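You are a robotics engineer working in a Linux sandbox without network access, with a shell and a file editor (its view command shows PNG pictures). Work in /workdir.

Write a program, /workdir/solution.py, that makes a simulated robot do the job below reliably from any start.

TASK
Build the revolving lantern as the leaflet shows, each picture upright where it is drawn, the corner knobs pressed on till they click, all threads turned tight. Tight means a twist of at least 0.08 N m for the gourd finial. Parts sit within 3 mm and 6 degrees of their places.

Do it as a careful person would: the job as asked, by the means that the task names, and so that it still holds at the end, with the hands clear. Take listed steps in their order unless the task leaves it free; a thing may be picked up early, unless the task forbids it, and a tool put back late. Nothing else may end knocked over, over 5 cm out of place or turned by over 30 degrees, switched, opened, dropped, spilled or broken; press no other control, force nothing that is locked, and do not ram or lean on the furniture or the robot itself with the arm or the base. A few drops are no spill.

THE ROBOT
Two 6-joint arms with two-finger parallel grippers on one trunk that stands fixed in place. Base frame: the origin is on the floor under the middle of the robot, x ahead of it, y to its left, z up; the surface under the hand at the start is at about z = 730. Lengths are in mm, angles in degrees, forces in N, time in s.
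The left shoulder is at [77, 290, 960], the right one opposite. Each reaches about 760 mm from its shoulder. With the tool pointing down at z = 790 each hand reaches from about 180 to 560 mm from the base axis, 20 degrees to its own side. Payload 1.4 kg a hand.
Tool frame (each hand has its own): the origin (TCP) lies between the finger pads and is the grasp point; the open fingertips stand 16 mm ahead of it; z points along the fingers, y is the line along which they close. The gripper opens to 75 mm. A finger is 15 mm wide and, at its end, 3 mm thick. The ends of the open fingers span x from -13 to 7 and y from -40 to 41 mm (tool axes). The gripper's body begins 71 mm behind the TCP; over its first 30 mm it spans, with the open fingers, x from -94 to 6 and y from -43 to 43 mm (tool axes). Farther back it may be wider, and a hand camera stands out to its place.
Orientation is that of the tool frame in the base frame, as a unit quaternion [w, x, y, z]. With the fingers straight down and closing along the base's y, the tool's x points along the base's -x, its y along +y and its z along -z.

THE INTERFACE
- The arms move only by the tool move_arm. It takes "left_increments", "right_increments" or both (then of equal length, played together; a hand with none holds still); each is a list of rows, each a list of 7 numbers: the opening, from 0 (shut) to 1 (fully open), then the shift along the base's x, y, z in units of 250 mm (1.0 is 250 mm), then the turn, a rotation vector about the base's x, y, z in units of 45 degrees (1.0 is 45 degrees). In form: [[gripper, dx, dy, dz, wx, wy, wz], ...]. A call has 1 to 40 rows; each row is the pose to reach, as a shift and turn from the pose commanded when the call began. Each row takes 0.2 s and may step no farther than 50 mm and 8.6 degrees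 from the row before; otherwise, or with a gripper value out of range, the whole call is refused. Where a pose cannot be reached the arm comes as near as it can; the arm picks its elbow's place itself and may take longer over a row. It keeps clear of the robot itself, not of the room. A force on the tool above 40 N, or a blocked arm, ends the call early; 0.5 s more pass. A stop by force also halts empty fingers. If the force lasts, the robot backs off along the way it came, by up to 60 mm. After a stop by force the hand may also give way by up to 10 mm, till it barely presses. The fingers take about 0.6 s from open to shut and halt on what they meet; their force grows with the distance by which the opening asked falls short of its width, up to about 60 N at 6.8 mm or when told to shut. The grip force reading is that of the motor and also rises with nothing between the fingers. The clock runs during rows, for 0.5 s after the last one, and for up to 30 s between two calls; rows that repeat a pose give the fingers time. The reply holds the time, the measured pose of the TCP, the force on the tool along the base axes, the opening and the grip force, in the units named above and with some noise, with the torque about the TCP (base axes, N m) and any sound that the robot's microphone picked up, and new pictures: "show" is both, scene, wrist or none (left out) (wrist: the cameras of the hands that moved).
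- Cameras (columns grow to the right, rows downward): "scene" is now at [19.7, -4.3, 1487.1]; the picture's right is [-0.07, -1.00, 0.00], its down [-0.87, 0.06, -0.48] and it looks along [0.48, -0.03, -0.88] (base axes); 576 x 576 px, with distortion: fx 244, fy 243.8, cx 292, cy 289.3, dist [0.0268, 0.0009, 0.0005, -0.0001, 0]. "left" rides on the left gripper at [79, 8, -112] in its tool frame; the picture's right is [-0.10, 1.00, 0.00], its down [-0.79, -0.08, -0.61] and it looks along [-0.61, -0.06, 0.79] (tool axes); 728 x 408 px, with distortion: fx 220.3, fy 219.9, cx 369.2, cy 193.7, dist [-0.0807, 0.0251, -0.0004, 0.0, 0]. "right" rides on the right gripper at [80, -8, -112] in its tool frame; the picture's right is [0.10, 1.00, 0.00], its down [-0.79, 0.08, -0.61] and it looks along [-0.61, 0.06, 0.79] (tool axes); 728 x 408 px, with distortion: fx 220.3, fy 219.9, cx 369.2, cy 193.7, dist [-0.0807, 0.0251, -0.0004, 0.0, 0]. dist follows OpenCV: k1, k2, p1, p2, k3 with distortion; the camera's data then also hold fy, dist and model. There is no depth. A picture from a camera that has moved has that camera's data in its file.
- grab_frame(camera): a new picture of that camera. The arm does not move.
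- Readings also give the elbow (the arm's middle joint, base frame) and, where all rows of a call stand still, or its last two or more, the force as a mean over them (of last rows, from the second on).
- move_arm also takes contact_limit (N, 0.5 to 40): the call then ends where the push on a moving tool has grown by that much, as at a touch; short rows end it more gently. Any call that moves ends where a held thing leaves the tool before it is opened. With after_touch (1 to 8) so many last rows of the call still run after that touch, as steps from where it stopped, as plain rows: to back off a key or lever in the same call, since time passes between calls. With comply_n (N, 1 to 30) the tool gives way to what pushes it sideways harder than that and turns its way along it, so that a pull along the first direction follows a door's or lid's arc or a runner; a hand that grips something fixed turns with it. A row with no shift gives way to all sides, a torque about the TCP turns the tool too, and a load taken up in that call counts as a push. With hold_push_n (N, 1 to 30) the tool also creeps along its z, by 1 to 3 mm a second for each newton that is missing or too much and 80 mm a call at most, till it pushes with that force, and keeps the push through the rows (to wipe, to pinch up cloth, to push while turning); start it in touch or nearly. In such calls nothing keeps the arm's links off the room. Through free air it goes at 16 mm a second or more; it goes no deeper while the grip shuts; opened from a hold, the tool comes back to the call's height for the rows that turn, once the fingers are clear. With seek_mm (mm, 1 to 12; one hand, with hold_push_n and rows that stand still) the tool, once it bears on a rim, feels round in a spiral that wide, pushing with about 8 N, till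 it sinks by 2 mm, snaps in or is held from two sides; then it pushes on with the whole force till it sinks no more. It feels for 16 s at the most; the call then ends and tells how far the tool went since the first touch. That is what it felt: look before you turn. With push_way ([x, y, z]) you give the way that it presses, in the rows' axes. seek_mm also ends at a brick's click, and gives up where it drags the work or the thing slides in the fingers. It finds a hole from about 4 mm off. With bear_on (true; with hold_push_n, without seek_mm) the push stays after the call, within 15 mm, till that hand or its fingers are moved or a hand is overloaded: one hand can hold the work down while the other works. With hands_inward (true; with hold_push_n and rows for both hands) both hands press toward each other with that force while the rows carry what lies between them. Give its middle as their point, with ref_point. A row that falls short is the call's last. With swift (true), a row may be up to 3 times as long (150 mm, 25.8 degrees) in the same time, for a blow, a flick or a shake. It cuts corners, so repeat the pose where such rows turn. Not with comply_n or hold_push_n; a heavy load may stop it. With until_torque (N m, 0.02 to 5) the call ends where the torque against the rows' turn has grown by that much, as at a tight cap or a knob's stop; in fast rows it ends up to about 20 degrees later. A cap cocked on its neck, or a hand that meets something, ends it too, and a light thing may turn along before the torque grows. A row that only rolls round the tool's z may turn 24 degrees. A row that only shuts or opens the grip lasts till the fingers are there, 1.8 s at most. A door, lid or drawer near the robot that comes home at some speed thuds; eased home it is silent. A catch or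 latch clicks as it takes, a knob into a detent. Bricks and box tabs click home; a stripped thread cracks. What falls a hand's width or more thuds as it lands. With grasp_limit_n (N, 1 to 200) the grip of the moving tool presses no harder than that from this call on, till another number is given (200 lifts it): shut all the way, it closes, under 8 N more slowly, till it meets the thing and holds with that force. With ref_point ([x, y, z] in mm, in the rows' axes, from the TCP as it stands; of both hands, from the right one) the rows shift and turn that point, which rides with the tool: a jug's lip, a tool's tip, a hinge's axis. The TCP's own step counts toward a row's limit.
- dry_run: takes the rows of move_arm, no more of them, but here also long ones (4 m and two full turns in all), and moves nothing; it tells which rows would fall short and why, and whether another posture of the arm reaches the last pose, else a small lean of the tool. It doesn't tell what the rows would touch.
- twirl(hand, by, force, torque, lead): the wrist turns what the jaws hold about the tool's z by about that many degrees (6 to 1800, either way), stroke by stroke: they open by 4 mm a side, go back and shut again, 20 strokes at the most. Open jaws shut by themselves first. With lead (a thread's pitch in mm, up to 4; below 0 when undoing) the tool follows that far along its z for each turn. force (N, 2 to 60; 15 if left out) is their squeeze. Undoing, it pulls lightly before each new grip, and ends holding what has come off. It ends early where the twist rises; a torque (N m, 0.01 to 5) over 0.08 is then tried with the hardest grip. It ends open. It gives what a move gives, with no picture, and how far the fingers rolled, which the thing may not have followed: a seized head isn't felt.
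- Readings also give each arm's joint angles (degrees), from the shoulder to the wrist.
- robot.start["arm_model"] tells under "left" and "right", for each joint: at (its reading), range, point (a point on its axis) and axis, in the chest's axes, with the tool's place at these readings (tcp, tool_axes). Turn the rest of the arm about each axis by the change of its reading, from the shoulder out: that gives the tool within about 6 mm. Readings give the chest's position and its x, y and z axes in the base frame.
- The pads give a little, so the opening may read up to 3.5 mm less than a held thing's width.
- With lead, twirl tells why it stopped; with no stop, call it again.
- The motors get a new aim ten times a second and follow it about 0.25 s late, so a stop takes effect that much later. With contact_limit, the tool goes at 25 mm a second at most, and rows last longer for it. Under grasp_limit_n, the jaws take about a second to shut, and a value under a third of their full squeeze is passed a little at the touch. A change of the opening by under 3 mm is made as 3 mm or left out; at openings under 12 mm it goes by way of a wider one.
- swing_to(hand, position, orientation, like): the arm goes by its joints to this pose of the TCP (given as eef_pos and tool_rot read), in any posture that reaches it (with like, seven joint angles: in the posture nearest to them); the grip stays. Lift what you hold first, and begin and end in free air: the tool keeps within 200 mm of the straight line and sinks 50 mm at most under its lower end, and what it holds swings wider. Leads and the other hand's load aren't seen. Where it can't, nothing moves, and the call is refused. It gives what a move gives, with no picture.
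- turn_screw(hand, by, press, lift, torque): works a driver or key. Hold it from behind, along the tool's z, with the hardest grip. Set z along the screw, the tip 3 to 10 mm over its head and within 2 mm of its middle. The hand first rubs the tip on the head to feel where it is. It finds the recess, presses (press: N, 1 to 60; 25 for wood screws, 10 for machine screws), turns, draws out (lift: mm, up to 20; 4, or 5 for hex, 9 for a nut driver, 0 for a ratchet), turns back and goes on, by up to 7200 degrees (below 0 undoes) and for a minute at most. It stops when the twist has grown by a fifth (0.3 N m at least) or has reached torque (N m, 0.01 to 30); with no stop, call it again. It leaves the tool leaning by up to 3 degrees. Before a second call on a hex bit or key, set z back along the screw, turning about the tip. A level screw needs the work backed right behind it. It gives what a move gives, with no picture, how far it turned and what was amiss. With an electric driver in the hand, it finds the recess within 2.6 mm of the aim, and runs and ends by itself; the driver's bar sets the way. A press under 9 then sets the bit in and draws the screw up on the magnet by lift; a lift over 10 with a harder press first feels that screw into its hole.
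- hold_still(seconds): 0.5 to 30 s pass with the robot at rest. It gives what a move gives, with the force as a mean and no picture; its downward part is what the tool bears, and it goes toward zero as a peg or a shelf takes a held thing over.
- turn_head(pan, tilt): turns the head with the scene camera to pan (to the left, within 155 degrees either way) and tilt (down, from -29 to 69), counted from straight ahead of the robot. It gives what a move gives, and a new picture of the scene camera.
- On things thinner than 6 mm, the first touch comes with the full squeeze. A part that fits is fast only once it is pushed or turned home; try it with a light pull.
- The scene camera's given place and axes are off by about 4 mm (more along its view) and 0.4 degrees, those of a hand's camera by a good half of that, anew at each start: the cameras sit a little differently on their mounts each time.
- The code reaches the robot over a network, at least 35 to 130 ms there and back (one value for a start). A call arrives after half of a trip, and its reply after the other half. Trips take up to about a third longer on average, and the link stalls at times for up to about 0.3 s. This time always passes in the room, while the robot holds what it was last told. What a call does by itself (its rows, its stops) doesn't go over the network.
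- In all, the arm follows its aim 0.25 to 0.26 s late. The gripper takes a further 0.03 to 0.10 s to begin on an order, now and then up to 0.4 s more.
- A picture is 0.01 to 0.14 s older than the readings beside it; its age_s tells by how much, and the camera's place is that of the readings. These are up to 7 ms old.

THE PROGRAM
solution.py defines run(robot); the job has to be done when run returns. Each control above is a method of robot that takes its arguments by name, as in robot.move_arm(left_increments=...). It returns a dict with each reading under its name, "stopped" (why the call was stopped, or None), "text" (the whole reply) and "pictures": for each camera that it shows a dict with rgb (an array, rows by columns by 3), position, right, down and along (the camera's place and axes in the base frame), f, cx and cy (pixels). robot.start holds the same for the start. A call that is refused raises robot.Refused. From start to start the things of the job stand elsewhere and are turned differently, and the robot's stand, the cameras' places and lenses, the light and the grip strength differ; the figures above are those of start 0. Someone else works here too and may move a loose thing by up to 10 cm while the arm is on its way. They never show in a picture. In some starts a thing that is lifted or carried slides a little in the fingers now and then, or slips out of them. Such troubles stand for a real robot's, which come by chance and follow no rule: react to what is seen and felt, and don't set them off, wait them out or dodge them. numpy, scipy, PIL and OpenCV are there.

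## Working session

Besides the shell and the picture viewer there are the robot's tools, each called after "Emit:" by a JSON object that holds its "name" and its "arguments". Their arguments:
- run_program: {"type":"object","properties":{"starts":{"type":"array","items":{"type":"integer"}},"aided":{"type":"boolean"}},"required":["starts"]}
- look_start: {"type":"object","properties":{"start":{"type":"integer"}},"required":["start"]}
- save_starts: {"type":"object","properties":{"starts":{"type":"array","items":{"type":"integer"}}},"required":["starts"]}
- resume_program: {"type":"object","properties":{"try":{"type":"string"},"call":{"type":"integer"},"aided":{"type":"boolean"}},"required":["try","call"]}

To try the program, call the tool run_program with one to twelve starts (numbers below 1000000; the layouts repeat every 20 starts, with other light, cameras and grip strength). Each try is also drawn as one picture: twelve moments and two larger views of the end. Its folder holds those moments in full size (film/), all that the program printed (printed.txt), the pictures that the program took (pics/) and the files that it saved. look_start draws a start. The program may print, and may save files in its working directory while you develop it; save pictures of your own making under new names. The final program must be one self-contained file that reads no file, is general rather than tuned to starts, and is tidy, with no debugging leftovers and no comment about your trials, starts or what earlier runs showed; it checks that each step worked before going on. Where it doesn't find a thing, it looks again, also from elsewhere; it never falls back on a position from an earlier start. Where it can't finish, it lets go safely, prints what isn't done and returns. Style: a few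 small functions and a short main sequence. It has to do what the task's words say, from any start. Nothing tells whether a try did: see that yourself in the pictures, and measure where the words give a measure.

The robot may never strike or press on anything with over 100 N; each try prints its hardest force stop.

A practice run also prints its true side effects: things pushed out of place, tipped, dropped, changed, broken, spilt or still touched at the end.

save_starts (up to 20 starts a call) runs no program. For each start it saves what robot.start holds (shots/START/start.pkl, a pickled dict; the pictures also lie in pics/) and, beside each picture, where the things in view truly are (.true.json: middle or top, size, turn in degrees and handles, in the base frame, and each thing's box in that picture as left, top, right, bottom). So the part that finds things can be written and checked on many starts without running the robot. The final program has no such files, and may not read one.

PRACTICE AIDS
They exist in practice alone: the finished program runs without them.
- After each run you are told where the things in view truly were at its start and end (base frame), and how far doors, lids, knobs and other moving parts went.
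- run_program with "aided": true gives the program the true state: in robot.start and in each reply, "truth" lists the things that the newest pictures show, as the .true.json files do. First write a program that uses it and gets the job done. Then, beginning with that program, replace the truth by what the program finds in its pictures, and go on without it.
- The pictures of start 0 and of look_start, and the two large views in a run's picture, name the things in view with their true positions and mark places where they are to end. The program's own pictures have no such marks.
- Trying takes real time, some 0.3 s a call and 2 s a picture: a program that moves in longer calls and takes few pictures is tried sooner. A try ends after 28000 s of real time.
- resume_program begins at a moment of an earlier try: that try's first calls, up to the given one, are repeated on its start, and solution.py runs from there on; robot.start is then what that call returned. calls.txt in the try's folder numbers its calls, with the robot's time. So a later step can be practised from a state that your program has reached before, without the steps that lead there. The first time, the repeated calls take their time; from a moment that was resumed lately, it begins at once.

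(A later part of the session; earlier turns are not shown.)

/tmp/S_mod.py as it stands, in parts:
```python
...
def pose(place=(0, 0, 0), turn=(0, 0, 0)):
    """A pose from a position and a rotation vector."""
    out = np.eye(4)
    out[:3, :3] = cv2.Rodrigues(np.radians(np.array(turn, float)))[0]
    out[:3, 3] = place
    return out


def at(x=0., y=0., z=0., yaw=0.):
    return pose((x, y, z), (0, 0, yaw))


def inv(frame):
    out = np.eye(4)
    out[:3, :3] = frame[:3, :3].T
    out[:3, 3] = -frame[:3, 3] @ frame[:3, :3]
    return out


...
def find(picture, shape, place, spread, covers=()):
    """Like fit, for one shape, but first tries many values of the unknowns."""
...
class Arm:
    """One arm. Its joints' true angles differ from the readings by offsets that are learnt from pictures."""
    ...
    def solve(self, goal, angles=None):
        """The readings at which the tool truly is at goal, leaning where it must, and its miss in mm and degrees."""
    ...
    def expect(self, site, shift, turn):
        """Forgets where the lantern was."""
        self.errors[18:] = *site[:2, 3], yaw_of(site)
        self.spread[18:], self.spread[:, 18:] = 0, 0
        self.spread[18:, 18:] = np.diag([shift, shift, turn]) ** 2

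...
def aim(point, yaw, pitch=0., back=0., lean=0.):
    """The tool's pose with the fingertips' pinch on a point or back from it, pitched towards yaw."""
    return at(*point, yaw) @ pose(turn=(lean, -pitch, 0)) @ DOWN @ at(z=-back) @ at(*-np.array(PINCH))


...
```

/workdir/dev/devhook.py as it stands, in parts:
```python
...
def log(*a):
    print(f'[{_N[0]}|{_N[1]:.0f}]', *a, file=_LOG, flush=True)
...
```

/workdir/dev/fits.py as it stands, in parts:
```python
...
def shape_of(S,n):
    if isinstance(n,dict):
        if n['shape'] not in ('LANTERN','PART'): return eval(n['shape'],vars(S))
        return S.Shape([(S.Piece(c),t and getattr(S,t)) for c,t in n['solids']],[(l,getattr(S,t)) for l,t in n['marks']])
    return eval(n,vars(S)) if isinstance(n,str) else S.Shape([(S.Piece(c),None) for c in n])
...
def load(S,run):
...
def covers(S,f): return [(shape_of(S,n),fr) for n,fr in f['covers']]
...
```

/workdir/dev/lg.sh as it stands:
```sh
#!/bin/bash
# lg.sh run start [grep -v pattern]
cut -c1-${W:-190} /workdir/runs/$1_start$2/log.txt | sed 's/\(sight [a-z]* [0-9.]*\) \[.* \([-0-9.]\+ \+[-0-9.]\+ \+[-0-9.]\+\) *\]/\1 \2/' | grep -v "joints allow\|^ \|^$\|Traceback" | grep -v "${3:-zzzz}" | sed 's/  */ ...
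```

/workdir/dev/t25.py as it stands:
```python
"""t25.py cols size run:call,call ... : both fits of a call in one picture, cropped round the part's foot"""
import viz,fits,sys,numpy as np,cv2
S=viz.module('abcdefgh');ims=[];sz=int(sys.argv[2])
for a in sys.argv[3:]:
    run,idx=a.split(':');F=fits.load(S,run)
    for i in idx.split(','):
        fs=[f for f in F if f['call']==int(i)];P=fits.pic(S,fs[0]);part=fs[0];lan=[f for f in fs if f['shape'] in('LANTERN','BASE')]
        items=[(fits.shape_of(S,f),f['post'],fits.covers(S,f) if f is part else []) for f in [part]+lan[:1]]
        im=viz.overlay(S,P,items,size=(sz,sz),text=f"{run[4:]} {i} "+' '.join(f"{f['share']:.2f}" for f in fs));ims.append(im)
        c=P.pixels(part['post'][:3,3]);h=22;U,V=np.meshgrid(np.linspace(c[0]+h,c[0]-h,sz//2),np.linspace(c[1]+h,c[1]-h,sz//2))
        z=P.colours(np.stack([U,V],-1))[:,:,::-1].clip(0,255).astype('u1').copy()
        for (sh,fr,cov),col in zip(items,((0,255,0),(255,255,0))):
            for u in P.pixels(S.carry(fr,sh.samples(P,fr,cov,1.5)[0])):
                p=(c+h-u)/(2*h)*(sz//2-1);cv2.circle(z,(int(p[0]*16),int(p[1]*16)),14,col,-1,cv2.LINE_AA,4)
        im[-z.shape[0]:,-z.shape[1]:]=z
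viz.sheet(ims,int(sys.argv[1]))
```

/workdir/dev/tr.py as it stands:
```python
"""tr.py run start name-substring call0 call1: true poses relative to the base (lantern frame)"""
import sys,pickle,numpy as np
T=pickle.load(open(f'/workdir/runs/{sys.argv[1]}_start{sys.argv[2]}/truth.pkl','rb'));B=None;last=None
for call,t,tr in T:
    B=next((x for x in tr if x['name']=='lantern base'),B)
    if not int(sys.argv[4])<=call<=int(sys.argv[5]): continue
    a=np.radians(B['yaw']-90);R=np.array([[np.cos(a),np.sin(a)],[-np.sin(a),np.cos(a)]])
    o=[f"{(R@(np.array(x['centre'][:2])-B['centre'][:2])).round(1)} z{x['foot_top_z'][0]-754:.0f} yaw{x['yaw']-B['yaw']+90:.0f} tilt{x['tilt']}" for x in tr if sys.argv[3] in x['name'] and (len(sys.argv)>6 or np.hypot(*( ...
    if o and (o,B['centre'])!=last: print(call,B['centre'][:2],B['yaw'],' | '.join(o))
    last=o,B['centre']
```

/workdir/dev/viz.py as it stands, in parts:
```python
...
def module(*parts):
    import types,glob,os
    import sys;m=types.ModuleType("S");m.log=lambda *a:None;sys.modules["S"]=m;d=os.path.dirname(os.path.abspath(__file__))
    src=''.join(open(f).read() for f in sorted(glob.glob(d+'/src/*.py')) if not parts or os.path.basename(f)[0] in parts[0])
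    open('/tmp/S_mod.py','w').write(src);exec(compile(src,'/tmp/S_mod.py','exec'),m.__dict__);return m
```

```bash
cd /workdir/dev; python3 tr.py 030 13 star 268 340;  ./lg.sh 030 13 "swing" | awk -F'[[|]' '$2>=268' | head -50; python3 t25.py 3 520 030_start5:324,327,329 030_start13:280,282,284
```

```text
279 [409.0, -41.0] 88.0 [65.   2.3] z172 yaw91 tilt1
281 [409.0, -41.0] 88.0 [60.   0.1] z152 yaw91 tilt0
283 [409.0, -41.0] 88.0 [66.2 -5.7] z126 yaw91 tilt2
286 [409.0, -41.0] 88.0 [59.   0.1] z151 yaw90 tilt1
288 [409.0, -41.0] 88.0 [65.3 -6.7] z125 yaw90 tilt2
291 [409.0, -41.0] 88.0 [60.   0.1] z150 yaw91 tilt1
293 [409.0, -41.0] 88.0 [66.2 -5.7] z123 yaw91 tilt2
296 [409.0, -41.0] 88.0 [61.   2.1] z151 yaw91 tilt1
298 [409.0, -41.0] 88.0 [65.3 -6.7] z125 yaw90 tilt3
[268|587] sight left 0.84 413.06 -44.25 -1.51
[268|587] locate 0.88 [ 0.02 0.02 -3.09 0.11 -0.21 0.11]
[268|587] inspect post 0.88 [ 0.02 0.02 -3.09] [ 0.11 -0.21 0.11]
[268|587] ===== star panel
[270|587] plan 44 pitch 50 [ -5.61 0. 120.32] yaws 87 -90 [ -0.38 31.95 97.77 45.55 140.95 81.52]
[272|595] locate 0.8 [-4.12 -6.74 -0.08 -1.76 -0.02 2.35]
[273|600] stoop [-1 1 1 -1 1 -1] [-0.04 0.11 -0.25 0.1 0.04 0.16]
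[273|600] at grip [1.34 1.25 0.62] [-0.1 0.04 0.34]
[274|603] gripped star panel 2.6 27.3 [1.66 0.46 0.91]
[276|605] locate 0.85 [ 0.05 0.44 -0.45 0.26 -0.31 -0.04]
[276|605] locate 0.85 [ 0.89 0.36 1.09 0.09 -2.43 -0.03]
[279|618] locate 0.77 [ 0.06 -0.1 0.18 -0.16 0.05 -0. ]
[279|618] locate 0.79 [ 0.54 -0.14 0.9 -0.15 -0.48 0. ]
[279|618] sight left 0.91 413.46 -44.34 -1.46
[280|621] stoop [ 1 -1 1 -1 1 1] [-0.01 0.69 -1.48 0.8 -0.14 -0.19]
[281|621] locate 0.74 [ 0.05 0. 0.05 0.08 -0.09 -0.01]
[281|621] locate 0.83 [ 0.67 -0.08 1.6 -0.09 -2.1 -0. ]
[281|621] sight left 0.91 413.82 -44.49 -1.33
[281|621] hover [-0.41 1.58 -1.52]
[282|628] height [ 5.45 6.87 126.34] [ 2.06 -1.17 0.34] [7.1, -2.7, 6.7]
[282|628] height [ 5.45 6.87 126.34] [ 2.06 -1.17 0.34] [7.1, -2.7, 6.7]
[283|628] locate 0.65 [ 0.06 -0.25 0.13 -0.32 0.08 0.01]
[283|628] locate 0.7 [ 0.71 -0.29 -0.01 -0.3 1.25 0.01]
[283|628] sight left 0.92 413.87 -44.3 -1.42
[283|628] STUCK
[283|628] height [ 5.69 6.75 127.04] [ 1.91 -1.16 0.4 ] [7.1, -2.7, 6.7]
[285|635] stoop [ 1 -1 1 -1 1 1] [-0.01 -0.14 0. -0.52 0.09 0.03]
[286|635] locate 0.77 [ 0.08 0.12 0.05 0.25 -0.15 -0.02]
[286|635] locate 0.8 [ 0.97 0.04 2.8 0.01 -3.18 -0.01]
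[286|635] sight left 0.93 413.43 -44.9 -1.53
[286|635] hover [-3.65 0.44 -1.21]
[287|641] height [ 5.68 7.92 125.04] [ 1.97 -1.24 -0.07] [7.7, -3.4, 5.2]
[287|641] height [ 5.68 7.92 125.04] [ 1.97 -1.24 -0.07] [7.7, -3.4, 5.2]
[288|641] locate 0.83 [ 0.11 -0.08 0.29 -0.14 0.07 -0.01]
[288|641] locate 0.87 [ 1.22 -0.16 1.16 -0.16 -0.34 -0. ]
[288|641] sight left 0.73 413.77 -44.8 -1.41
[288|641] STUCK
[288|641] height [ 7.01 7.02 126.98] [ 1.95 -1.35 -0.31] [7.7, -3.4, 5.2]
[290|649] stoop [ 1 -1 1 -1 1 1] [ 0. -0.3 0.4 -0.49 -0.03 0.13]
[291|649] locate 0.81 [ 0.07 0.01 0.1 0.16 -0.1 -0.01]
[291|649] locate 0.88 [ 0.53 -0.07 2.64 -0.05 -3.04 -0. ]
[291|649] sight left 0.89 412.95 -45.66 -1.5
[291|649] hover [-1.99 -0.43 -0.22]
[292|655] height [ 3.99 8.45 122.84] [ 2.04 -1.17 0.34] [6.2, -1.7, 1.8]
[292|655] height [ 3.99 8.45 122.84] [ 2.04 -1.17 0.34] [6.2, -1.7, 1.8]
[293|655] locate 0.72 [ 0.09 -0.11 0.28 -0.17 0.1 -0.01]
[293|655] locate 0.73 [ 1.01 -0.12 0.38 -0.19 0.27 -0. ]
[293|655] sight left 0.62 413.51 -42.72 -1.4
[293|655] STUCK
[293|655] height [ 8.96 5.59 123.14] [ 1.69 -1.18 0.04] [6.2, -1.7, 1.8]Traceback (most recent call last):
  File "/workdir/dev/t25.py", line 7, in <module>
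    fs=[f for f in F if f['call']==int(i)];P=fits.pic(S,fs[0]);part=fs[0];lan=[f for f in fs if f['shape'] in('LANTERN','BASE')]
                                                        ~~^^^
IndexError: list index out of range
```

```bash
cd /workdir/dev; python3 t25.py 3 520 030_start5:324,327,329 030_start13:279,281,283
```

```text
(no output)
```

View /tmp/a.png

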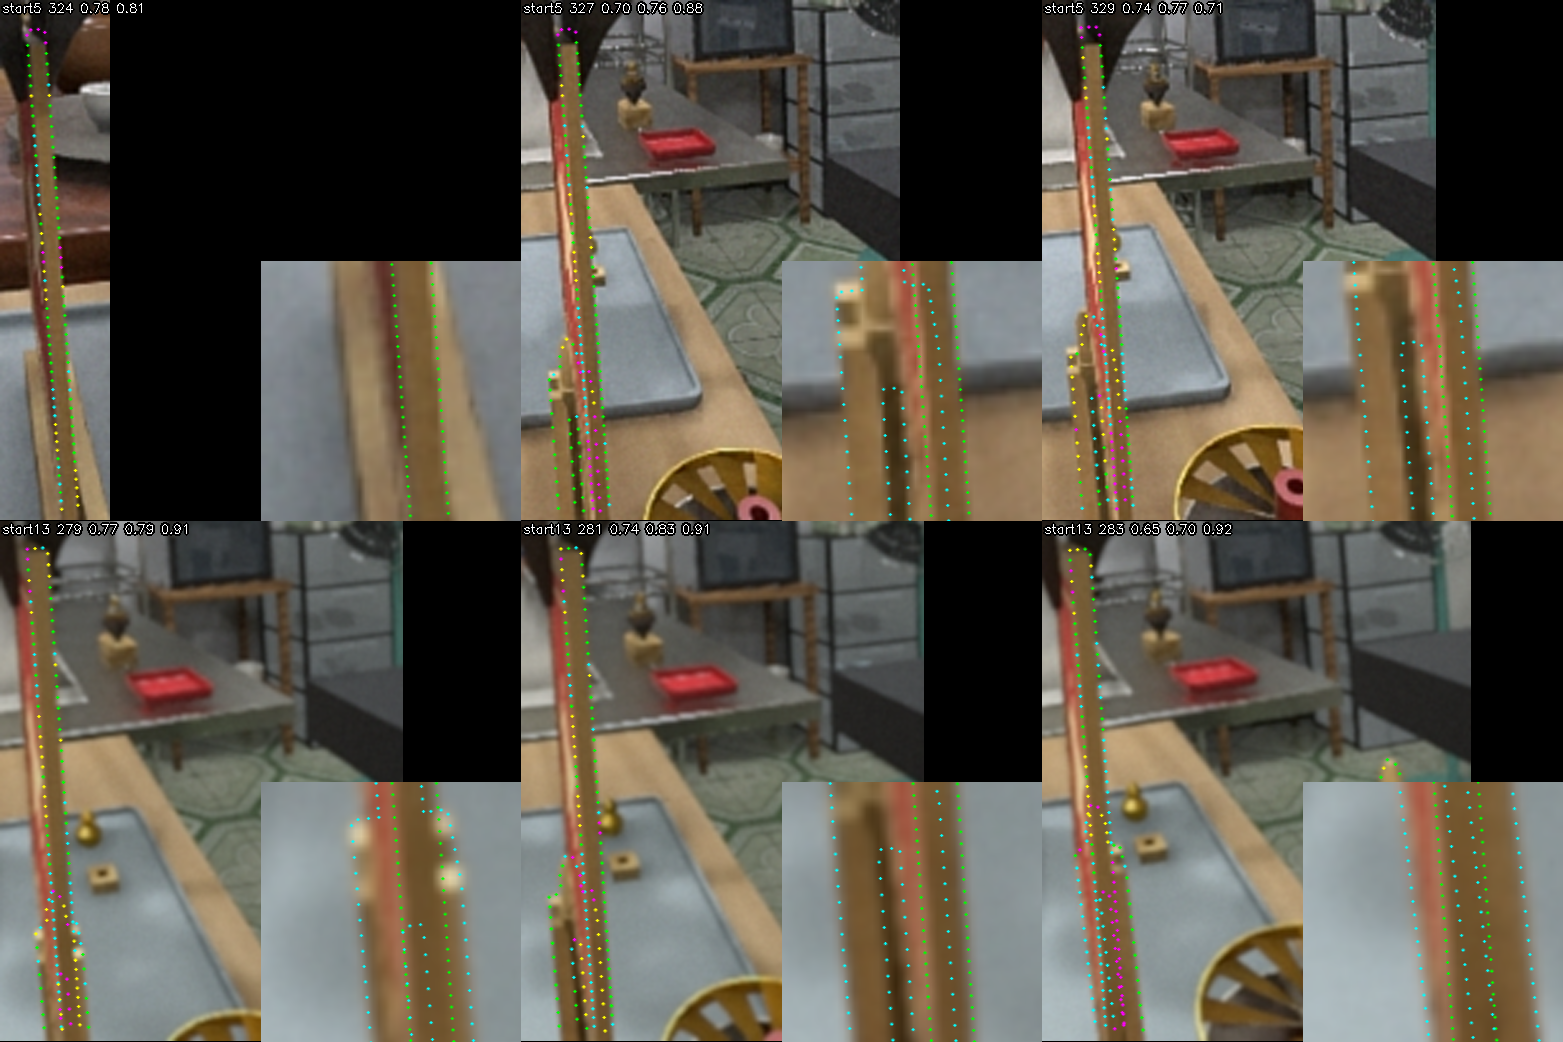

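```bash
cd /workdir/dev; cat fake.py reach.py | head -70; ls ../shots | tr '\n' ' '
```

```text
"""kinematics-only run of a built solution: fake.py start [grep]"""
import sys,types,pickle,json,numpy as np,os,time
def load(start=0,path='/workdir/solution.py'):
    src=open(path).read().split('# ================= development hooks')[0]
    m=types.ModuleType('S');sys.modules['S']=m;m._pk=pickle;m._FITS=[];m._N=[0,0];m.LOG=[];m.ROWS=[0]
    np.set_printoptions(precision=1,suppress=True,linewidth=200)
    m.log=lambda *a:m.LOG.append(' '.join(map(str,a)))
    open('/tmp/S_fake.py','w').write(src);exec(compile(src,'/tmp/S_fake.py','exec'),m.__dict__)
    st=pickle.load(open(f'/workdir/shots/{start}/start.pkl','rb'))
    def follow(s,path,free=True,still=3,**k): s.read=s.sent=np.array(path[-1]);m.ROWS[0]+=len(path)+still+2.5
    def grip(s,w,**k): s.opening=s.width=w or 15;m.ROWS[0]+=9;return s.width
    m.Arm.follow=follow;m.Arm.send=follow;m.Arm.grip=grip;m.Arm.photo=lambda s:m.Picture(st['pictures'][s.side])
    m.find=lambda pic,shape,place,spread,covers=(),**k:(np.zeros(len(spread)),spread,1.)
    class R:
        start=st
        class Refused(Exception): pass
    return m,R()
if __name__=='__main__':
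    os.chdir('/tmp');m,r=load(int(sys.argv[1]));t=time.time()
    try: m.run(r)
    finally: print('\n'.join(l for l in m.LOG if not l.startswith(('locate','sight','at grip','gripped','shown'))));print('cpu',time.time()-t,'sim',m.ROWS[0]*.2)
import sys,fake,numpy as np,json,pickle,time
from multiprocessing import Pool
def layout(S,start):
    T={}
    for t in json.load(open(f'/workdir/shots/{start}/pics/000_scene.true.json'))['things']: T.setdefault(t['name'],[]).append(t)
    for cam in ('left','right'):
        for t in json.load(open(f'/workdir/shots/{start}/pics/000_{cam}.true.json'))['things']:
            if all(np.linalg.norm(np.subtract(t['centre'],u['centre']))>3 for u in T.get(t['name'],[])): T.setdefault(t['name'],[]).append(t)
    if 'lantern spindle' not in T:
        c=min(T['tin candle'],key=lambda t:t['centre'][1]);T['lantern spindle']=[dict(c,centre=[c['centre'][0],c['centre'][1]-65,797])]
    return S.things(T),T['lantern base'][0]
def one(arg):
    start,turn=arg
    S,r=fake.load(start);W,B=layout(S,start);L,R=S.Arm(r,'left'),S.Arm(r,'right');out=[]
    x=max(W['candle0'][1][0,3]-5,350);y=float(np.clip(-55,W['candle0'][1][1,3]+135,W['knob0'][1][1,3]-110))
    for a in (L,R): a.expect(S.at(x,y,754,turn),1,1)
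    lantern=S.BASE
    for name,seat in S.JOBS:
        k=name[:-1] if name[-1].isdigit() else name;kind=S.KINDS[k];frame=W.pop(name)[1];a=R if frame[1,3]<0 else L
        if k in('post','knob'): seat=S.at(yaw=-turn)@seat
        if turn==90 or kind.aside:
            cloud=np.vstack([S.cloud_of(W),S.carry(a.site(),lantern.cloud)]);pl=S.plans(a,kind,frame,a.site()@seat,cloud);c=pl[0][0] if pl else 9999
            if c>(65 if k in ('candle','knob') else 40): out.append(name+(str(pl[0][5].tolist()).replace(', ',' ') if pl else '!!!'))
        lantern=lantern+kind.shape.moved(seat,False)
    return f'{start} {turn} ({x:.0f},{y:.0f}) '+' '.join(out)
if __name__=='__main__':
    with Pool(2) as p:
        for l in p.imap(one,[(s,t) for s in eval(sys.argv[1]) for t in eval(sys.argv[2])]): print(l,flush=True)
0 1 10 11 12 13 14 15 16 17 18 19 2 21 24 25 26 27 29 3 30 31 33 34 36 39 4 44 45 47 49 5 50 51 53 59 6 7 8 9 
```

```bash
cd /workdir/dev; cat > t27.py <<'E'
import viz,pickle,numpy as np,json
S=viz.module('abcdefgh');np.set_printoptions(precision=0,suppress=True,linewidth=200)
class R: start=pickle.load(open('/workdir/shots/13/start.pkl','rb'))
a=S.Arm(R,'left');print(a.limits.T)
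for site in ((350,-55),(400,-50),(400,-20)):
  a.expect(S.at(*site,754,0),1,1)
  for name,seat in S.STEPS:
    if 'panel' not in name or name[0] in 'mc': continue
    for pitch in (23,30,37,44,50,60):
      o=[]
      for along in (0,-20):
        grip=S.aim((along,0,113),0,pitch)
        best=min(((a.solve(a.site()@seat@S.at(z=152,yaw=yaw)@grip)+(yaw,)) for yaw in (0,180)),key=lambda r:r[1]+abs(r[0][4]-90)/100+abs(r[0][5])/100)
        o+=[best[0],round(best[1],1),a.solve(a.site()@seat@S.at(z=0,yaw=best[2])@grip,best[0])[0]]
      print(site,name[:4],pitch,*o)
for s in range(20):
    T=json.load(open(f'/workdir/shots/{s}/pics/000_scene.true.json'))['things']
    g=lambda n:[t['centre'][:2] for t in T if n in t['name']]
    print(s,'base',g('base'),'post',min(g('post')),'candle',max(g('candle'),key=lambda c:c[1]))
E
python3 t27.py
```

```text
[[-145.  -85.   22.  -85.    5. -115.]
 [ 170.  115.  172.   85.  175.  115.]]
(350, -55) star 23 [ 43.  50.  22.  85.  75. -40.] 7.8 [ 43.  46.  64.  54.  73. -44.] [ 41.  45.  30.  85.  73. -45.] 4.0 [ 41.  42.  70.  52.  73. -46.]
(350, -55) star 30 [ 41.  49.  25.  85.  68. -44.] 0.8 [ 41.  41.  74.  44.  68. -45.] [ 39.  43.  35.  82.  67. -47.] 0.0 [ 39.  38.  79.  43.  67. -47.]
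(350, -55) star 37 [ 39.  38.  46.  71.  62. -44.] 0.0 [ 39.  37.  83.  35.  62. -44.] [ 37.  34.  52.  69.  61. -46.] 0.0 [ 37.  34.  87.  34.  61. -46.]
(350, -55) star 44 [ 37.  31.  60.  58.  56. -43.] 0.0 [ 37.  34.  91.  25.  56. -43.] [ 35.  28.  64.  58.  55. -46.] 0.0 [ 35.  32.  94.  25.  55. -46.]
(350, -55) star 50 [ 36.  26.  70.  49.  51. -42.] 0.0 [ 36.  32.  97.  16.  51. -42.] [ 33.  24.  73.  49.  50. -44.] 0.0 [ 33.  30. 100.  17.  50. -44.]
(350, -55) star 60 [ 33.  21.  84.  32.  43. -38.] 0.0 [ 33.  31. 106.  -0.  43. -38.] [ 30.  19.  87.  33.  42. -40.] 0.0 [ 30.  29. 109.   1.  42. -40.]
(350, -55) lotu 23 [ 58.  49.  23.  85. 109.  53.] 9.0 [ 58.  50.  56.  61. 109.  55.] [ 60.  47.  28.  85. 110.  56.] 7.8 [ 60.  47.  61.  60. 110.  57.]
(350, -55) lotu 30 [ 60.  50.  22.  85. 114.  51.] 6.6 [ 60.  46.  65.  53. 116.  56.] [ 62.  47.  29.  85. 116.  57.] 4.0 [ 62.  44.  69.  52. 116.  58.]
(350, -55) lotu 37 [ 62.  50.  25.  85. 122.  56.] 1.1 [ 62.  42.  73.  45. 122.  56.] [ 64.  47.  30.  85. 123.  59.] 0.3 [ 64.  41.  76.  45. 123.  59.]
(350, -55) lotu 44 [ 64.  42.  41.  74. 129.  56.] 0.0 [ 64.  40.  80.  38. 129.  56.] [ 66.  39.  45.  74. 130.  59.] 0.0 [ 66.  39.  82.  38. 130.  59.]
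(350, -55) lotu 50 [ 66.  37.  53.  64. 134.  55.] 0.0 [ 66.  39.  85.  31. 134.  55.] [ 68.  35.  55.  66. 135.  58.] 0.0 [ 68.  37.  87.  32. 135.  58.]
(350, -55) lotu 60 [ 69.  31.  68.  49. 144.  52.] 0.0 [ 69.  37.  93.  18. 144.  52.] [ 71.  30.  69.  52. 145.  56.] 0.0 [ 71.  36.  94.  20. 145.  56.]
(400, -50) star 23 [ 37.  51.  22.  85.  66. -66.] 25.0 [ 39.  58.  42.  65.  72. -49.] [ 37.  50.  22.  85.  69. -57.] 14.0 [ 37.  53.  51.  62.  72. -50.]
(400, -50) star 30 [ 35.  51.  22.  85.  59. -66.] 22.3 [ 37.  51.  56.  54.  66. -49.] [ 34.  51.  22.  85.  63. -57.] 10.5 [ 35.  48.  62.  52.  66. -51.]
(400, -50) star 37 [ 35.  52.  22.  79.  61. -47.] 3.2 [ 35.  46.  67.  44.  61. -49.] [ 33.  51.  22.  83.  60. -50.] 1.4 [ 33.  44.  71.  43.  60. -51.]
(400, -50) star 44 [ 33.  47.  33.  72.  54. -48.] 0.0 [ 33.  43.  76.  34.  54. -48.] [ 31.  42.  41.  70.  53. -50.] 0.0 [ 31.  40.  79.  34.  53. -50.]
(400, -50) star 50 [ 31.  39.  50.  59.  49. -46.] 0.0 [ 31.  41.  82.  25.  49. -46.] [ 29.  36.  54.  59.  48. -49.] 0.0 [ 29.  39.  85.  26.  48. -49.]
(400, -50) star 60 [ 29.  31.  68.  40.  41. -42.] 0.0 [ 29.  39.  92.   9.  41. -42.] [ 27.  30.  71.  42.  39. -45.] 0.0 [ 27.  37.  95.  11.  39. -45.]
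(400, -50) lotu 23 [ 54.  51.  22.  85. 115.  68.] 25.3 [ 53.  59.  40.  67. 108.  50.] [ 55.  50.  22.  85. 111.  59.] 14.8 [ 54.  54.  49.  63. 109.  52.]
(400, -50) lotu 30 [ 56.  51.  22.  85. 122.  68.] 22.6 [ 55.  52.  54.  55. 114.  51.] [ 57.  51.  22.  85. 118.  59.] 11.4 [ 56.  49.  60.  54. 115.  53.]
(400, -50) lotu 37 [ 57.  52.  22.  79. 120.  49.] 4.0 [ 57.  47.  65.  45. 120.  50.] [ 59.  51.  22.  83. 121.  52.] 2.3 [ 58.  45.  69.  45. 121.  53.]
(400, -50) lotu 44 [ 58.  50.  27.  76. 126.  50.] 0.0 [ 58.  44.  74.  36. 126.  50.] [ 61.  45.  37.  73. 127.  52.] 0.0 [ 61.  42.  77.  36. 127.  52.]
(400, -50) lotu 50 [ 60.  41.  47.  62. 132.  48.] 0.0 [ 60.  42.  80.  27. 132.  48.] [ 62.  38.  51.  62. 133.  51.] 0.0 [ 62.  40.  83.  28. 133.  51.]
(400, -50) lotu 60 [ 63.  33.  65.  43. 140.  44.] 0.0 [ 63.  40.  90.  12. 140.  44.] [ 65.  31.  68.  45. 142.  47.] 0.0 [ 65.  38.  92.  13. 142.  47.]
(400, -20) star 23 [ 36.  50.  22.  85.  71. -53.] 9.9 [ 36.  51.  54.  61.  72. -51.] [ 34.  48.  25.  85.  71. -52.] 7.7 [ 34.  48.  60.  58.  71. -53.]
(400, -20) star 30 [ 34.  51.  22.  85.  65. -53.] 5.6 [ 34.  46.  65.  51.  66. -52.] [ 33.  50.  22.  85.  68. -46.] 9.5 [ 32.  43.  69.  50.  65. -54.]
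(400, -20) star 37 [ 32.  51.  22.  85.  59. -53.] 1.9 [ 32.  42.  73.  43.  59. -52.] [ 30.  46.  31.  82.  59. -54.] 0.0 [ 30.  40.  77.  42.  59. -54.]
(400, -20) star 44 [ 30.  41.  44.  70.  53. -51.] 0.0 [ 30.  40.  81.  34.  53. -51.] [ 28.  38.  49.  69.  52. -54.] 0.0 [ 28.  38.  84.  34.  52. -54.]
(400, -20) star 50 [ 28.  35.  56.  59.  48. -50.] 0.0 [ 28.  38.  87.  26.  48. -50.] [ 26.  33.  59.  60.  46. -53.] 0.0 [ 26.  36.  89.  27.  46. -53.]
(400, -20) star 60 [ 26.  29.  72.  43.  39. -46.] 0.0 [ 26.  36.  96.  11.  39. -46.] [ 23.  27.  73.  45.  37. -49.] 0.0 [ 23.  35.  97.  13.  37. -49.]
(400, -20) lotu 23 [ 51.  50.  22.  85. 108.  50.] 8.9 [ 50.  50.  57.  58. 108.  48.] [ 52.  48.  26.  85. 108.  49.] 6.5 [ 52.  46.  63.  56. 108.  50.]
(400, -20) lotu 30 [ 53.  50.  22.  85. 114.  50.] 4.4 [ 52.  45.  68.  48. 113.  48.] [ 54.  48.  26.  85. 114.  50.] 2.0 [ 54.  42.  72.  47. 114.  50.]
(400, -20) lotu 37 [ 54.  46.  31.  79. 119.  48.] 0.0 [ 54.  41.  77.  39. 119.  48.] [ 57.  41.  40.  76. 120.  50.] 0.0 [ 57.  38.  80.  39. 120.  50.]
(400, -20) lotu 44 [ 57.  37.  50.  65. 125.  47.] 0.0 [ 57.  38.  84.  30. 125.  47.] [ 59.  34.  55.  64. 126.  50.] 0.0 [ 59.  36.  88.  30. 126.  50.]
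(400, -20) lotu 50 [ 58.  32.  62.  55. 131.  46.] 0.0 [ 58.  36.  90.  22. 131.  46.] [ 60.  30.  65.  55. 132.  49.] 0.0 [ 60.  34.  93.  22. 132.  49.]
(400, -20) lotu 60 [ 61.  26.  77.  37. 139.  42.] 0.0 [ 61.  34. 100.   6. 139.  42.] [ 63.  24.  79.  39. 141.  45.] 0.0 [ 63.  33. 102.   8. 141.  45.]
0 base [[406.0, -85.0]] post [246.0, 216.0] candle [260.0, -290.0]
1 base [[352.0, -119.0]] post [249.0, 195.0] candle [260.0, -290.0]
2 base [[377.0, -134.0]] post [295.0, 158.0] candle [310.0, -340.0]
3 base [[521.0, -14.0]] post [357.0, 218.0] candle [360.0, -290.0]
4 base [[370.0, -149.0]] post [308.0, 108.0] candle [310.0, -390.0]
5 base [[566.0, -80.0]] post [397.0, 213.0] candle [410.0, -311.0]
6 base [[259.0, -152.0]] post [206.0, 156.0] candle [210.0, -340.0]
7 base [[505.0, -174.0]] post [342.0, 111.0] candle [354.0, -387.0]
8 base [[340.0, -148.0]] post [197.0, 145.0] candle [207.0, -347.0]
9 base [[508.0, -109.0]] post [356.0, 141.0] candle [354.0, -335.0]
10 base [[418.0, 12.0]] post [300.0, 268.0] candle [306.0, -242.0]
11 base [[468.0, -109.0]] post [303.0, 134.0] candle [300.0, -329.0]
12 base [[401.0, -164.0]] post [242.0, 179.0] candle [255.0, -355.0]
13 base [[519.0, 19.0]] post [390.0, 302.0] candle [410.0, -190.0]
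14 base [[435.0, -64.0]] post [255.0, 183.0] candle [255.0, -290.0]
15 base [[459.0, -118.0]] post [305.0, 105.0] candle [309.0, -389.0]
16 base [[340.0, -36.0]] post [256.0, 200.0] candle [254.0, -243.0]
17 base [[462.0, -7.0]] post [295.0, 290.0] candle [310.0, -190.0]
18 base [[484.0, -79.0]] post [355.0, 231.0] candle [361.0, -285.0]
19 base [[419.0, -56.0]] post [300.0, 185.0] candle [310.0, -290.0]
```

```bash
cd /workdir/dev; cat > t28.py <<'E'
import viz,fits,sys,re,numpy as np
S=viz.module('abcdefgh')
for run in sys.argv[1:]:
    F=fits.load(S,run);L=open(f'/workdir/runs/{run}/log.txt').read().split('\n');name=None;want={};prev=''
    for l in L:
        m=re.match(r'\[(\d+)\|\d+\] (.*)',l)
        if not m: continue
        if '=====' in l: name=m[2][6:]
        if m[2].startswith('plan'): prev=m[2][:16]
        if m[2].startswith('locate') and prev: want[int(m[1])]=name,prev;prev=''
    for f in F:
        if f['call'] in want:
            P=fits.pic(S,f);sh=fits.shape_of(S,f);place=lambda x:f['post']@S.pose(x[:3],x[3:])
            x,c,share=S.find(P,sh,place,np.diag(np.array([4,4,5,.3,.3,.5])**2),fits.covers(S,f))
            print(run[4:],f['call'],*want[f['call']],'z before %.1f'%(S.inv(f['prior'])@f['post'])[2,3],'free',x[:3].round(1),'sd %.1f'%c[2,2]**.5,'share %.2f->%.2f'%(f['share'],share))
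E
python3 t28.py 030_start5 030_start9 030_start13 030_start3 030_start11 | sort -k3,3 -s
```

```text
start5 69 candle plan 50 pitch 0  z before 0.9 free [-3.1 -0.7  7.7] sd 2.3 share 0.66->0.95
start5 87 candle plan 51 pitch 0  z before 0.6 free [-1.7 -0.1  5.5] sd 2.4 share 0.63->0.80
start9 81 candle plan 50 pitch 0  z before 0.9 free [-3.7 -1.3  9.1] sd 2.4 share 0.61->0.97
start9 85 candle plan 50 pitch 0  z before 1.0 free [-2.5 -0.4  6.4] sd 2.3 share 0.97->0.97
start9 103 candle plan 51 pitch 0  z before 0.7 free [-2.6 -0.4  6.6] sd 2.4 share 0.78->0.87
start13 105 candle plan 50 pitch 0  z before 0.8 free [-2.7 -0.3  6.7] sd 2.3 share 0.84->0.87
start13 123 candle plan 50 pitch 0  z before 0.5 free [-1.3 -0.2  3.9] sd 2.4 share 0.85->0.97
start3 70 candle plan 50 pitch 0  z before 0.7 free [-1.8 -0.4  5.2] sd 2.4 share 0.89->0.92
start3 88 candle plan 51 pitch 0  z before 0.2 free [-0.8 -0.2  3.2] sd 2.5 share 0.79->0.82
start11 70 candle plan 50 pitch 0  z before 0.4 free [-3.7 -1.8 10. ] sd 2.3 share 0.54->0.85
start11 88 candle plan 51 pitch 0  z before 0.3 free [-1.6 -0.3  4.7] sd 2.8 share 0.68->0.71
start5 123 drum plan 26 pitch 30 z before 0.3 free [ -2.8   0.  -13.6] sd 1.3 share 0.62->0.23
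start5 151 drum plan 26 pitch 30 z before -0.2 free [-7.   1.4 -8.4] sd 1.5 share 0.62->0.23
start5 181 drum plan 27 pitch 30 z before 0.2 free [ -5.5   1.5 -11.4] sd 1.5 share 0.57->0.15
start9 139 drum plan 23 pitch 15 z before 0.0 free [ 0.2  0.  -0.2] sd 0.9 share 0.72->0.72
start9 167 drum plan 23 pitch 15 z before -0.2 free [ 0.6  0.  -0.9] sd 1.1 share 0.65->0.69
start9 171 drum plan 23 pitch 15 z before -0.2 free [ 0.5  0.  -0.6] sd 1.0 share 0.72->0.69
start13 159 drum plan 26 pitch 30 z before -0.1 free [ -2.7   0.1 -13.5] sd 1.3 share 0.60->0.23
start3 128 drum plan 23 pitch 15 z before -0.5 free [ 0.5  0.  -0.7] sd 0.9 share 0.77->0.69
start3 132 drum plan 23 pitch 15 z before 0.3 free [-0.1 -0.1  0.1] sd 0.9 share 0.66->0.68
start3 160 drum plan 23 pitch 15 z before -0.7 free [ 1.   0.1 -1.4] sd 0.9 share 0.66->0.67
start11 124 drum plan 23 pitch 15 z before -0.4 free [ 0.4  0.1 -0.7] sd 1.0 share 0.71->0.67
start5 222 post plan 21 pitch 40 z before 0.1 free [-0.   0.3 -0.1] sd 0.7 share 0.66->0.67
start5 240 post plan 2 pitch 20  z before 0.0 free [ 1.6 -0.1 -3. ] sd 2.1 share 0.77->0.76
start5 244 post plan 2 pitch 20  z before -0.3 free [ 0.4 -0.2 -0.5] sd 1.6 share 0.82->0.82
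start5 262 post plan 1 pitch 20  z before 0.2 free [-1.   0.2  2.1] sd 2.6 share 0.69->0.71
start5 266 post plan 2 pitch 20  z before 0.1 free [ 0.9  0.  -1.8] sd 2.5 share 0.81->0.78
start5 284 post plan 5 pitch 30  z before 0.1 free [ 1.7 -0.3 -2.5] sd 1.9 share 0.85->0.90
start5 288 post plan 5 pitch 30  z before -0.0 free [ 0.5 -0.  -0.9] sd 1.8 share 0.91->0.88
start9 212 post plan 6 pitch 30  z before 0.1 free [ 1.5 -0.  -2.3] sd 1.2 share 0.80->0.85
start9 230 post plan 2 pitch 20  z before -0.3 free [ 0.5 -0.  -0.8] sd 1.4 share 0.83->0.86
start13 200 post plan 24 pitch 40 z before -0.5 free [ 1.4 -0.  -1.9] sd 0.9 share 0.90->0.91
start13 218 post plan 2 pitch 20  z before -0.1 free [ 0.5 -0.2 -0.8] sd 1.6 share 0.78->0.82
start13 236 post plan 1 pitch 20  z before -0.0 free [ 0.3 -0.1 -0.7] sd 2.9 share 0.77->0.77
start13 254 post plan 2 pitch 20  z before 0.1 free [-0.2  0.   0.2] sd 2.0 share 0.88->0.87
start3 201 post plan 8 pitch 30  z before -0.4 free [ 0.8 -0.  -1.4] sd 1.2 share 0.83->0.83
start3 219 post plan 2 pitch 20  z before -0.4 free [ 0.6  0.  -1. ] sd 1.5 share 0.80->0.81
start5 105 spindle plan 1 pitch 20  z before -0.4 free [ 1.2 -0.  -1.2] sd 1.8 share 0.75->0.78
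start9 121 spindle plan 1 pitch 20  z before -0.2 free [-0.1 -0.   0.3] sd 2.0 share 0.68->0.69
start13 141 spindle plan 1 pitch 20  z before 0.1 free [ 0.3  0.1 -0.8] sd 1.8 share 0.92->0.91
start3 106 spindle plan 1 pitch 20  z before -0.4 free [-0.4 -0.  -0. ] sd 2.1 share 0.68->0.69
start3 110 spindle plan 1 pitch 20  z before -0.2 free [ 0.2 -0.  -0.7] sd 2.2 share 0.69->0.71
start11 106 spindle plan 1 pitch 20  z before -0.2 free [-0.2 -0.  -2.7] sd 2.2 share 0.63->0.68
start5 316 star panel plan 110 pitch 5 z before -0.4 free [-0.  0.  0.] sd 0.8 share 0.64->0.63
start5 320 star panel plan 113 pitch 5 z before 0.4 free [-1.1  0.5  0.3] sd 0.8 share 0.61->0.58
start13 272 star panel plan 44 pitch 50 z before -0.1 free [-0.7 -0.2  0.2] sd 1.0 share 0.80->0.83
start5 200 wheel plan 3 pitch 0 [ z before -1.4 free [ 1.1 -0.1 -3.2] sd 1.3 share 0.84->0.86
start9 190 wheel plan 3 pitch 0 [ z before -1.8 free [ 1.6  0.3 -4.2] sd 1.4 share 0.82->0.70
start13 178 wheel plan 6 pitch 15  z before -1.5 free [ 1.4  0.1 -2.2] sd 1.1 share 0.88->0.87
start3 179 wheel plan 3 pitch 0 [ z before -1.6 free [ 0.8 -0.  -3. ] sd 1.2 share 0.78->0.81
```

```bash
cd /workdir/dev; tail -8 fits.py; python3 fits.py 030_start5 69,75,123,151,181,184,186,200 4 390; ./lg.sh 030 5 "swing" | awk -F'[[|]' '$2>=119 && $2<=196' | grep -v "sight\|no view" | cut -c1-130
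```

```text
    # fits.py run sel cols size [re]
    S=viz.module('abcdefgh');F=load(S,sys.argv[1]);sel=sys.argv[2].split(',');cols=int(sys.argv[3]);sz=int(sys.argv[4]);ims=[]
    for i,f in enumerate(F):
        if not(sel==['all'] or str(f['call']) in sel or any(s.isalpha() and s in str(f['shape']) for s in sel)): continue
        P=pic(S,f);fr,sh=f['post'],f['share']
        if len(sys.argv)>5: P,fr,x,c,sh=refit(S,f);print(f['call'],f['shape'][:20],round(sh,2),x,np.sqrt(np.diag(c)))
        ims.append(viz.overlay(S,P,[(shape_of(S,f),fr,covers(S,f))],size=(sz,sz),text=f"{f['call']} {os.path.basename(f['file'])[:3]} {f['shape'][:12]} {sh:.2f}"))
    viz.sheet(ims,cols)
[119|240] locate 0.74 [ 0.07 0.12 -1.22 0.58 -0.15 0.01]
[119|240] inspect spindle 0.74 [ 0.07 0.12 -1.22] [ 0.58 -0.15 0.01]
[119|240] ===== drum
[121|240] plan 26 pitch 30 [-2.77 0. 69.79] yaws 2 0 [-2.37 55.88 63.64 29.78 86.07 -2.91]
[123|245] locate 0.62 [-6.83 -7.5 0.28 -0.02 -0.04 -0. ]
[124|249] stoop [ 1 1 -1 -1 1 1] [-0.09 -0.15 0.38 -0.12 -0.11 0.01]
[124|249] at grip [-1.55 3.47 0.2 ] [ 0.09 -0.09 -0.29]
[125|253] gripped drum 0.0 39.4 [-9.8 3.02 -0.12]
[125|253] TROUBLE the fingers missed the drum
[130|264] lantern 0.3 [404.49 -50.62] -0.6452773825624707
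[144|289] identified 12 of 16 missing ['knob', 'finial']
[149|294] plan 26 pitch 30 [-2.77 0. 69.79] yaws 0 0 [-3.28 51.9 71.44 26.1 86.19 -2.39]
[151|298] locate 0.62 [ 8.22 0.07 -0.17 0.04 0.09 0. ]
[152|303] stoop [ 1 1 -1 -1 1 1] [ 0.13 0.44 -0.53 0.3 0.17 0.18]
[152|303] at grip [-0.31 -0.86 -1.6 ] [-0.09 -0.22 -0.07]
[153|306] gripped drum 0.0 36.2 [-7.72 -0.46 -1.21]
[153|306] TROUBLE the fingers missed the drum
[158|317] lantern 0.3 [404.49 -50.62] -0.6452773825624707
[172|343] identified 12 of 16 missing ['knob', 'finial']
[179|347] plan 27 pitch 30 [-2.77 0. 69.79] yaws 16 0 [ -5.69 52.43 70.17 28.65 77.18 -18.57]
[181|352] locate 0.57 [ 8.38 -2.46 0.23 -0.04 -0.02 -0. ]
[182|357] stoop [ 1 1 -1 -1 1 1] [ 0.1 0.37 -0.23 0.25 0.07 0.22]
[182|357] at grip [-1.64 -1.18 -1.97] [ 0.11 -0.38 -0.2 ]
[183|360] gripped drum 12.5 17.3 [-6.15 -2.84 -1.19]
[185|362] locate 0.51 [0.58 0.27 0.37 0.04 0.16 0. ]
[185|362] locate 0.18 [ -2.12 0.16 -12.72 0.03 -2.93 -0. ]
[187|367] locate 0.68 [ 0.1 -0.07 0.2 -0.04 -0.36 -0. ]
[187|367] locate 0.64 [ 0.16 -0.09 0.32 -0.07 -0.86 -0. ]
[189|374] stoop [ 1 1 1 -1 1 1] [ 0.05 -0.27 0.09 0.16 0.19 0.15]
[190|374] locate 0.63 [ 0.21 -0.03 -0.44 -0.08 0.07 0. ]
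[190|374] locate 0.53 [ 0.25 0. 0.17 -0.07 -1.01 0. ]
[190|374] hover [ 0.63 0.43 -1.25]
[191|379] height [3.11 1.7 0.97] [ 0.23 -0.52 -0. ] [0.8, -0.6, 4.5]
[196|388] locate 0.67 [ 0.08 -0.15 2.44 0.22 0.16 0.04]
[196|388] inspect drum 0.67 [ 0.08 -0.15 2.44] [0.22 0.16 0.04]
[196|388] ===== wheel
```

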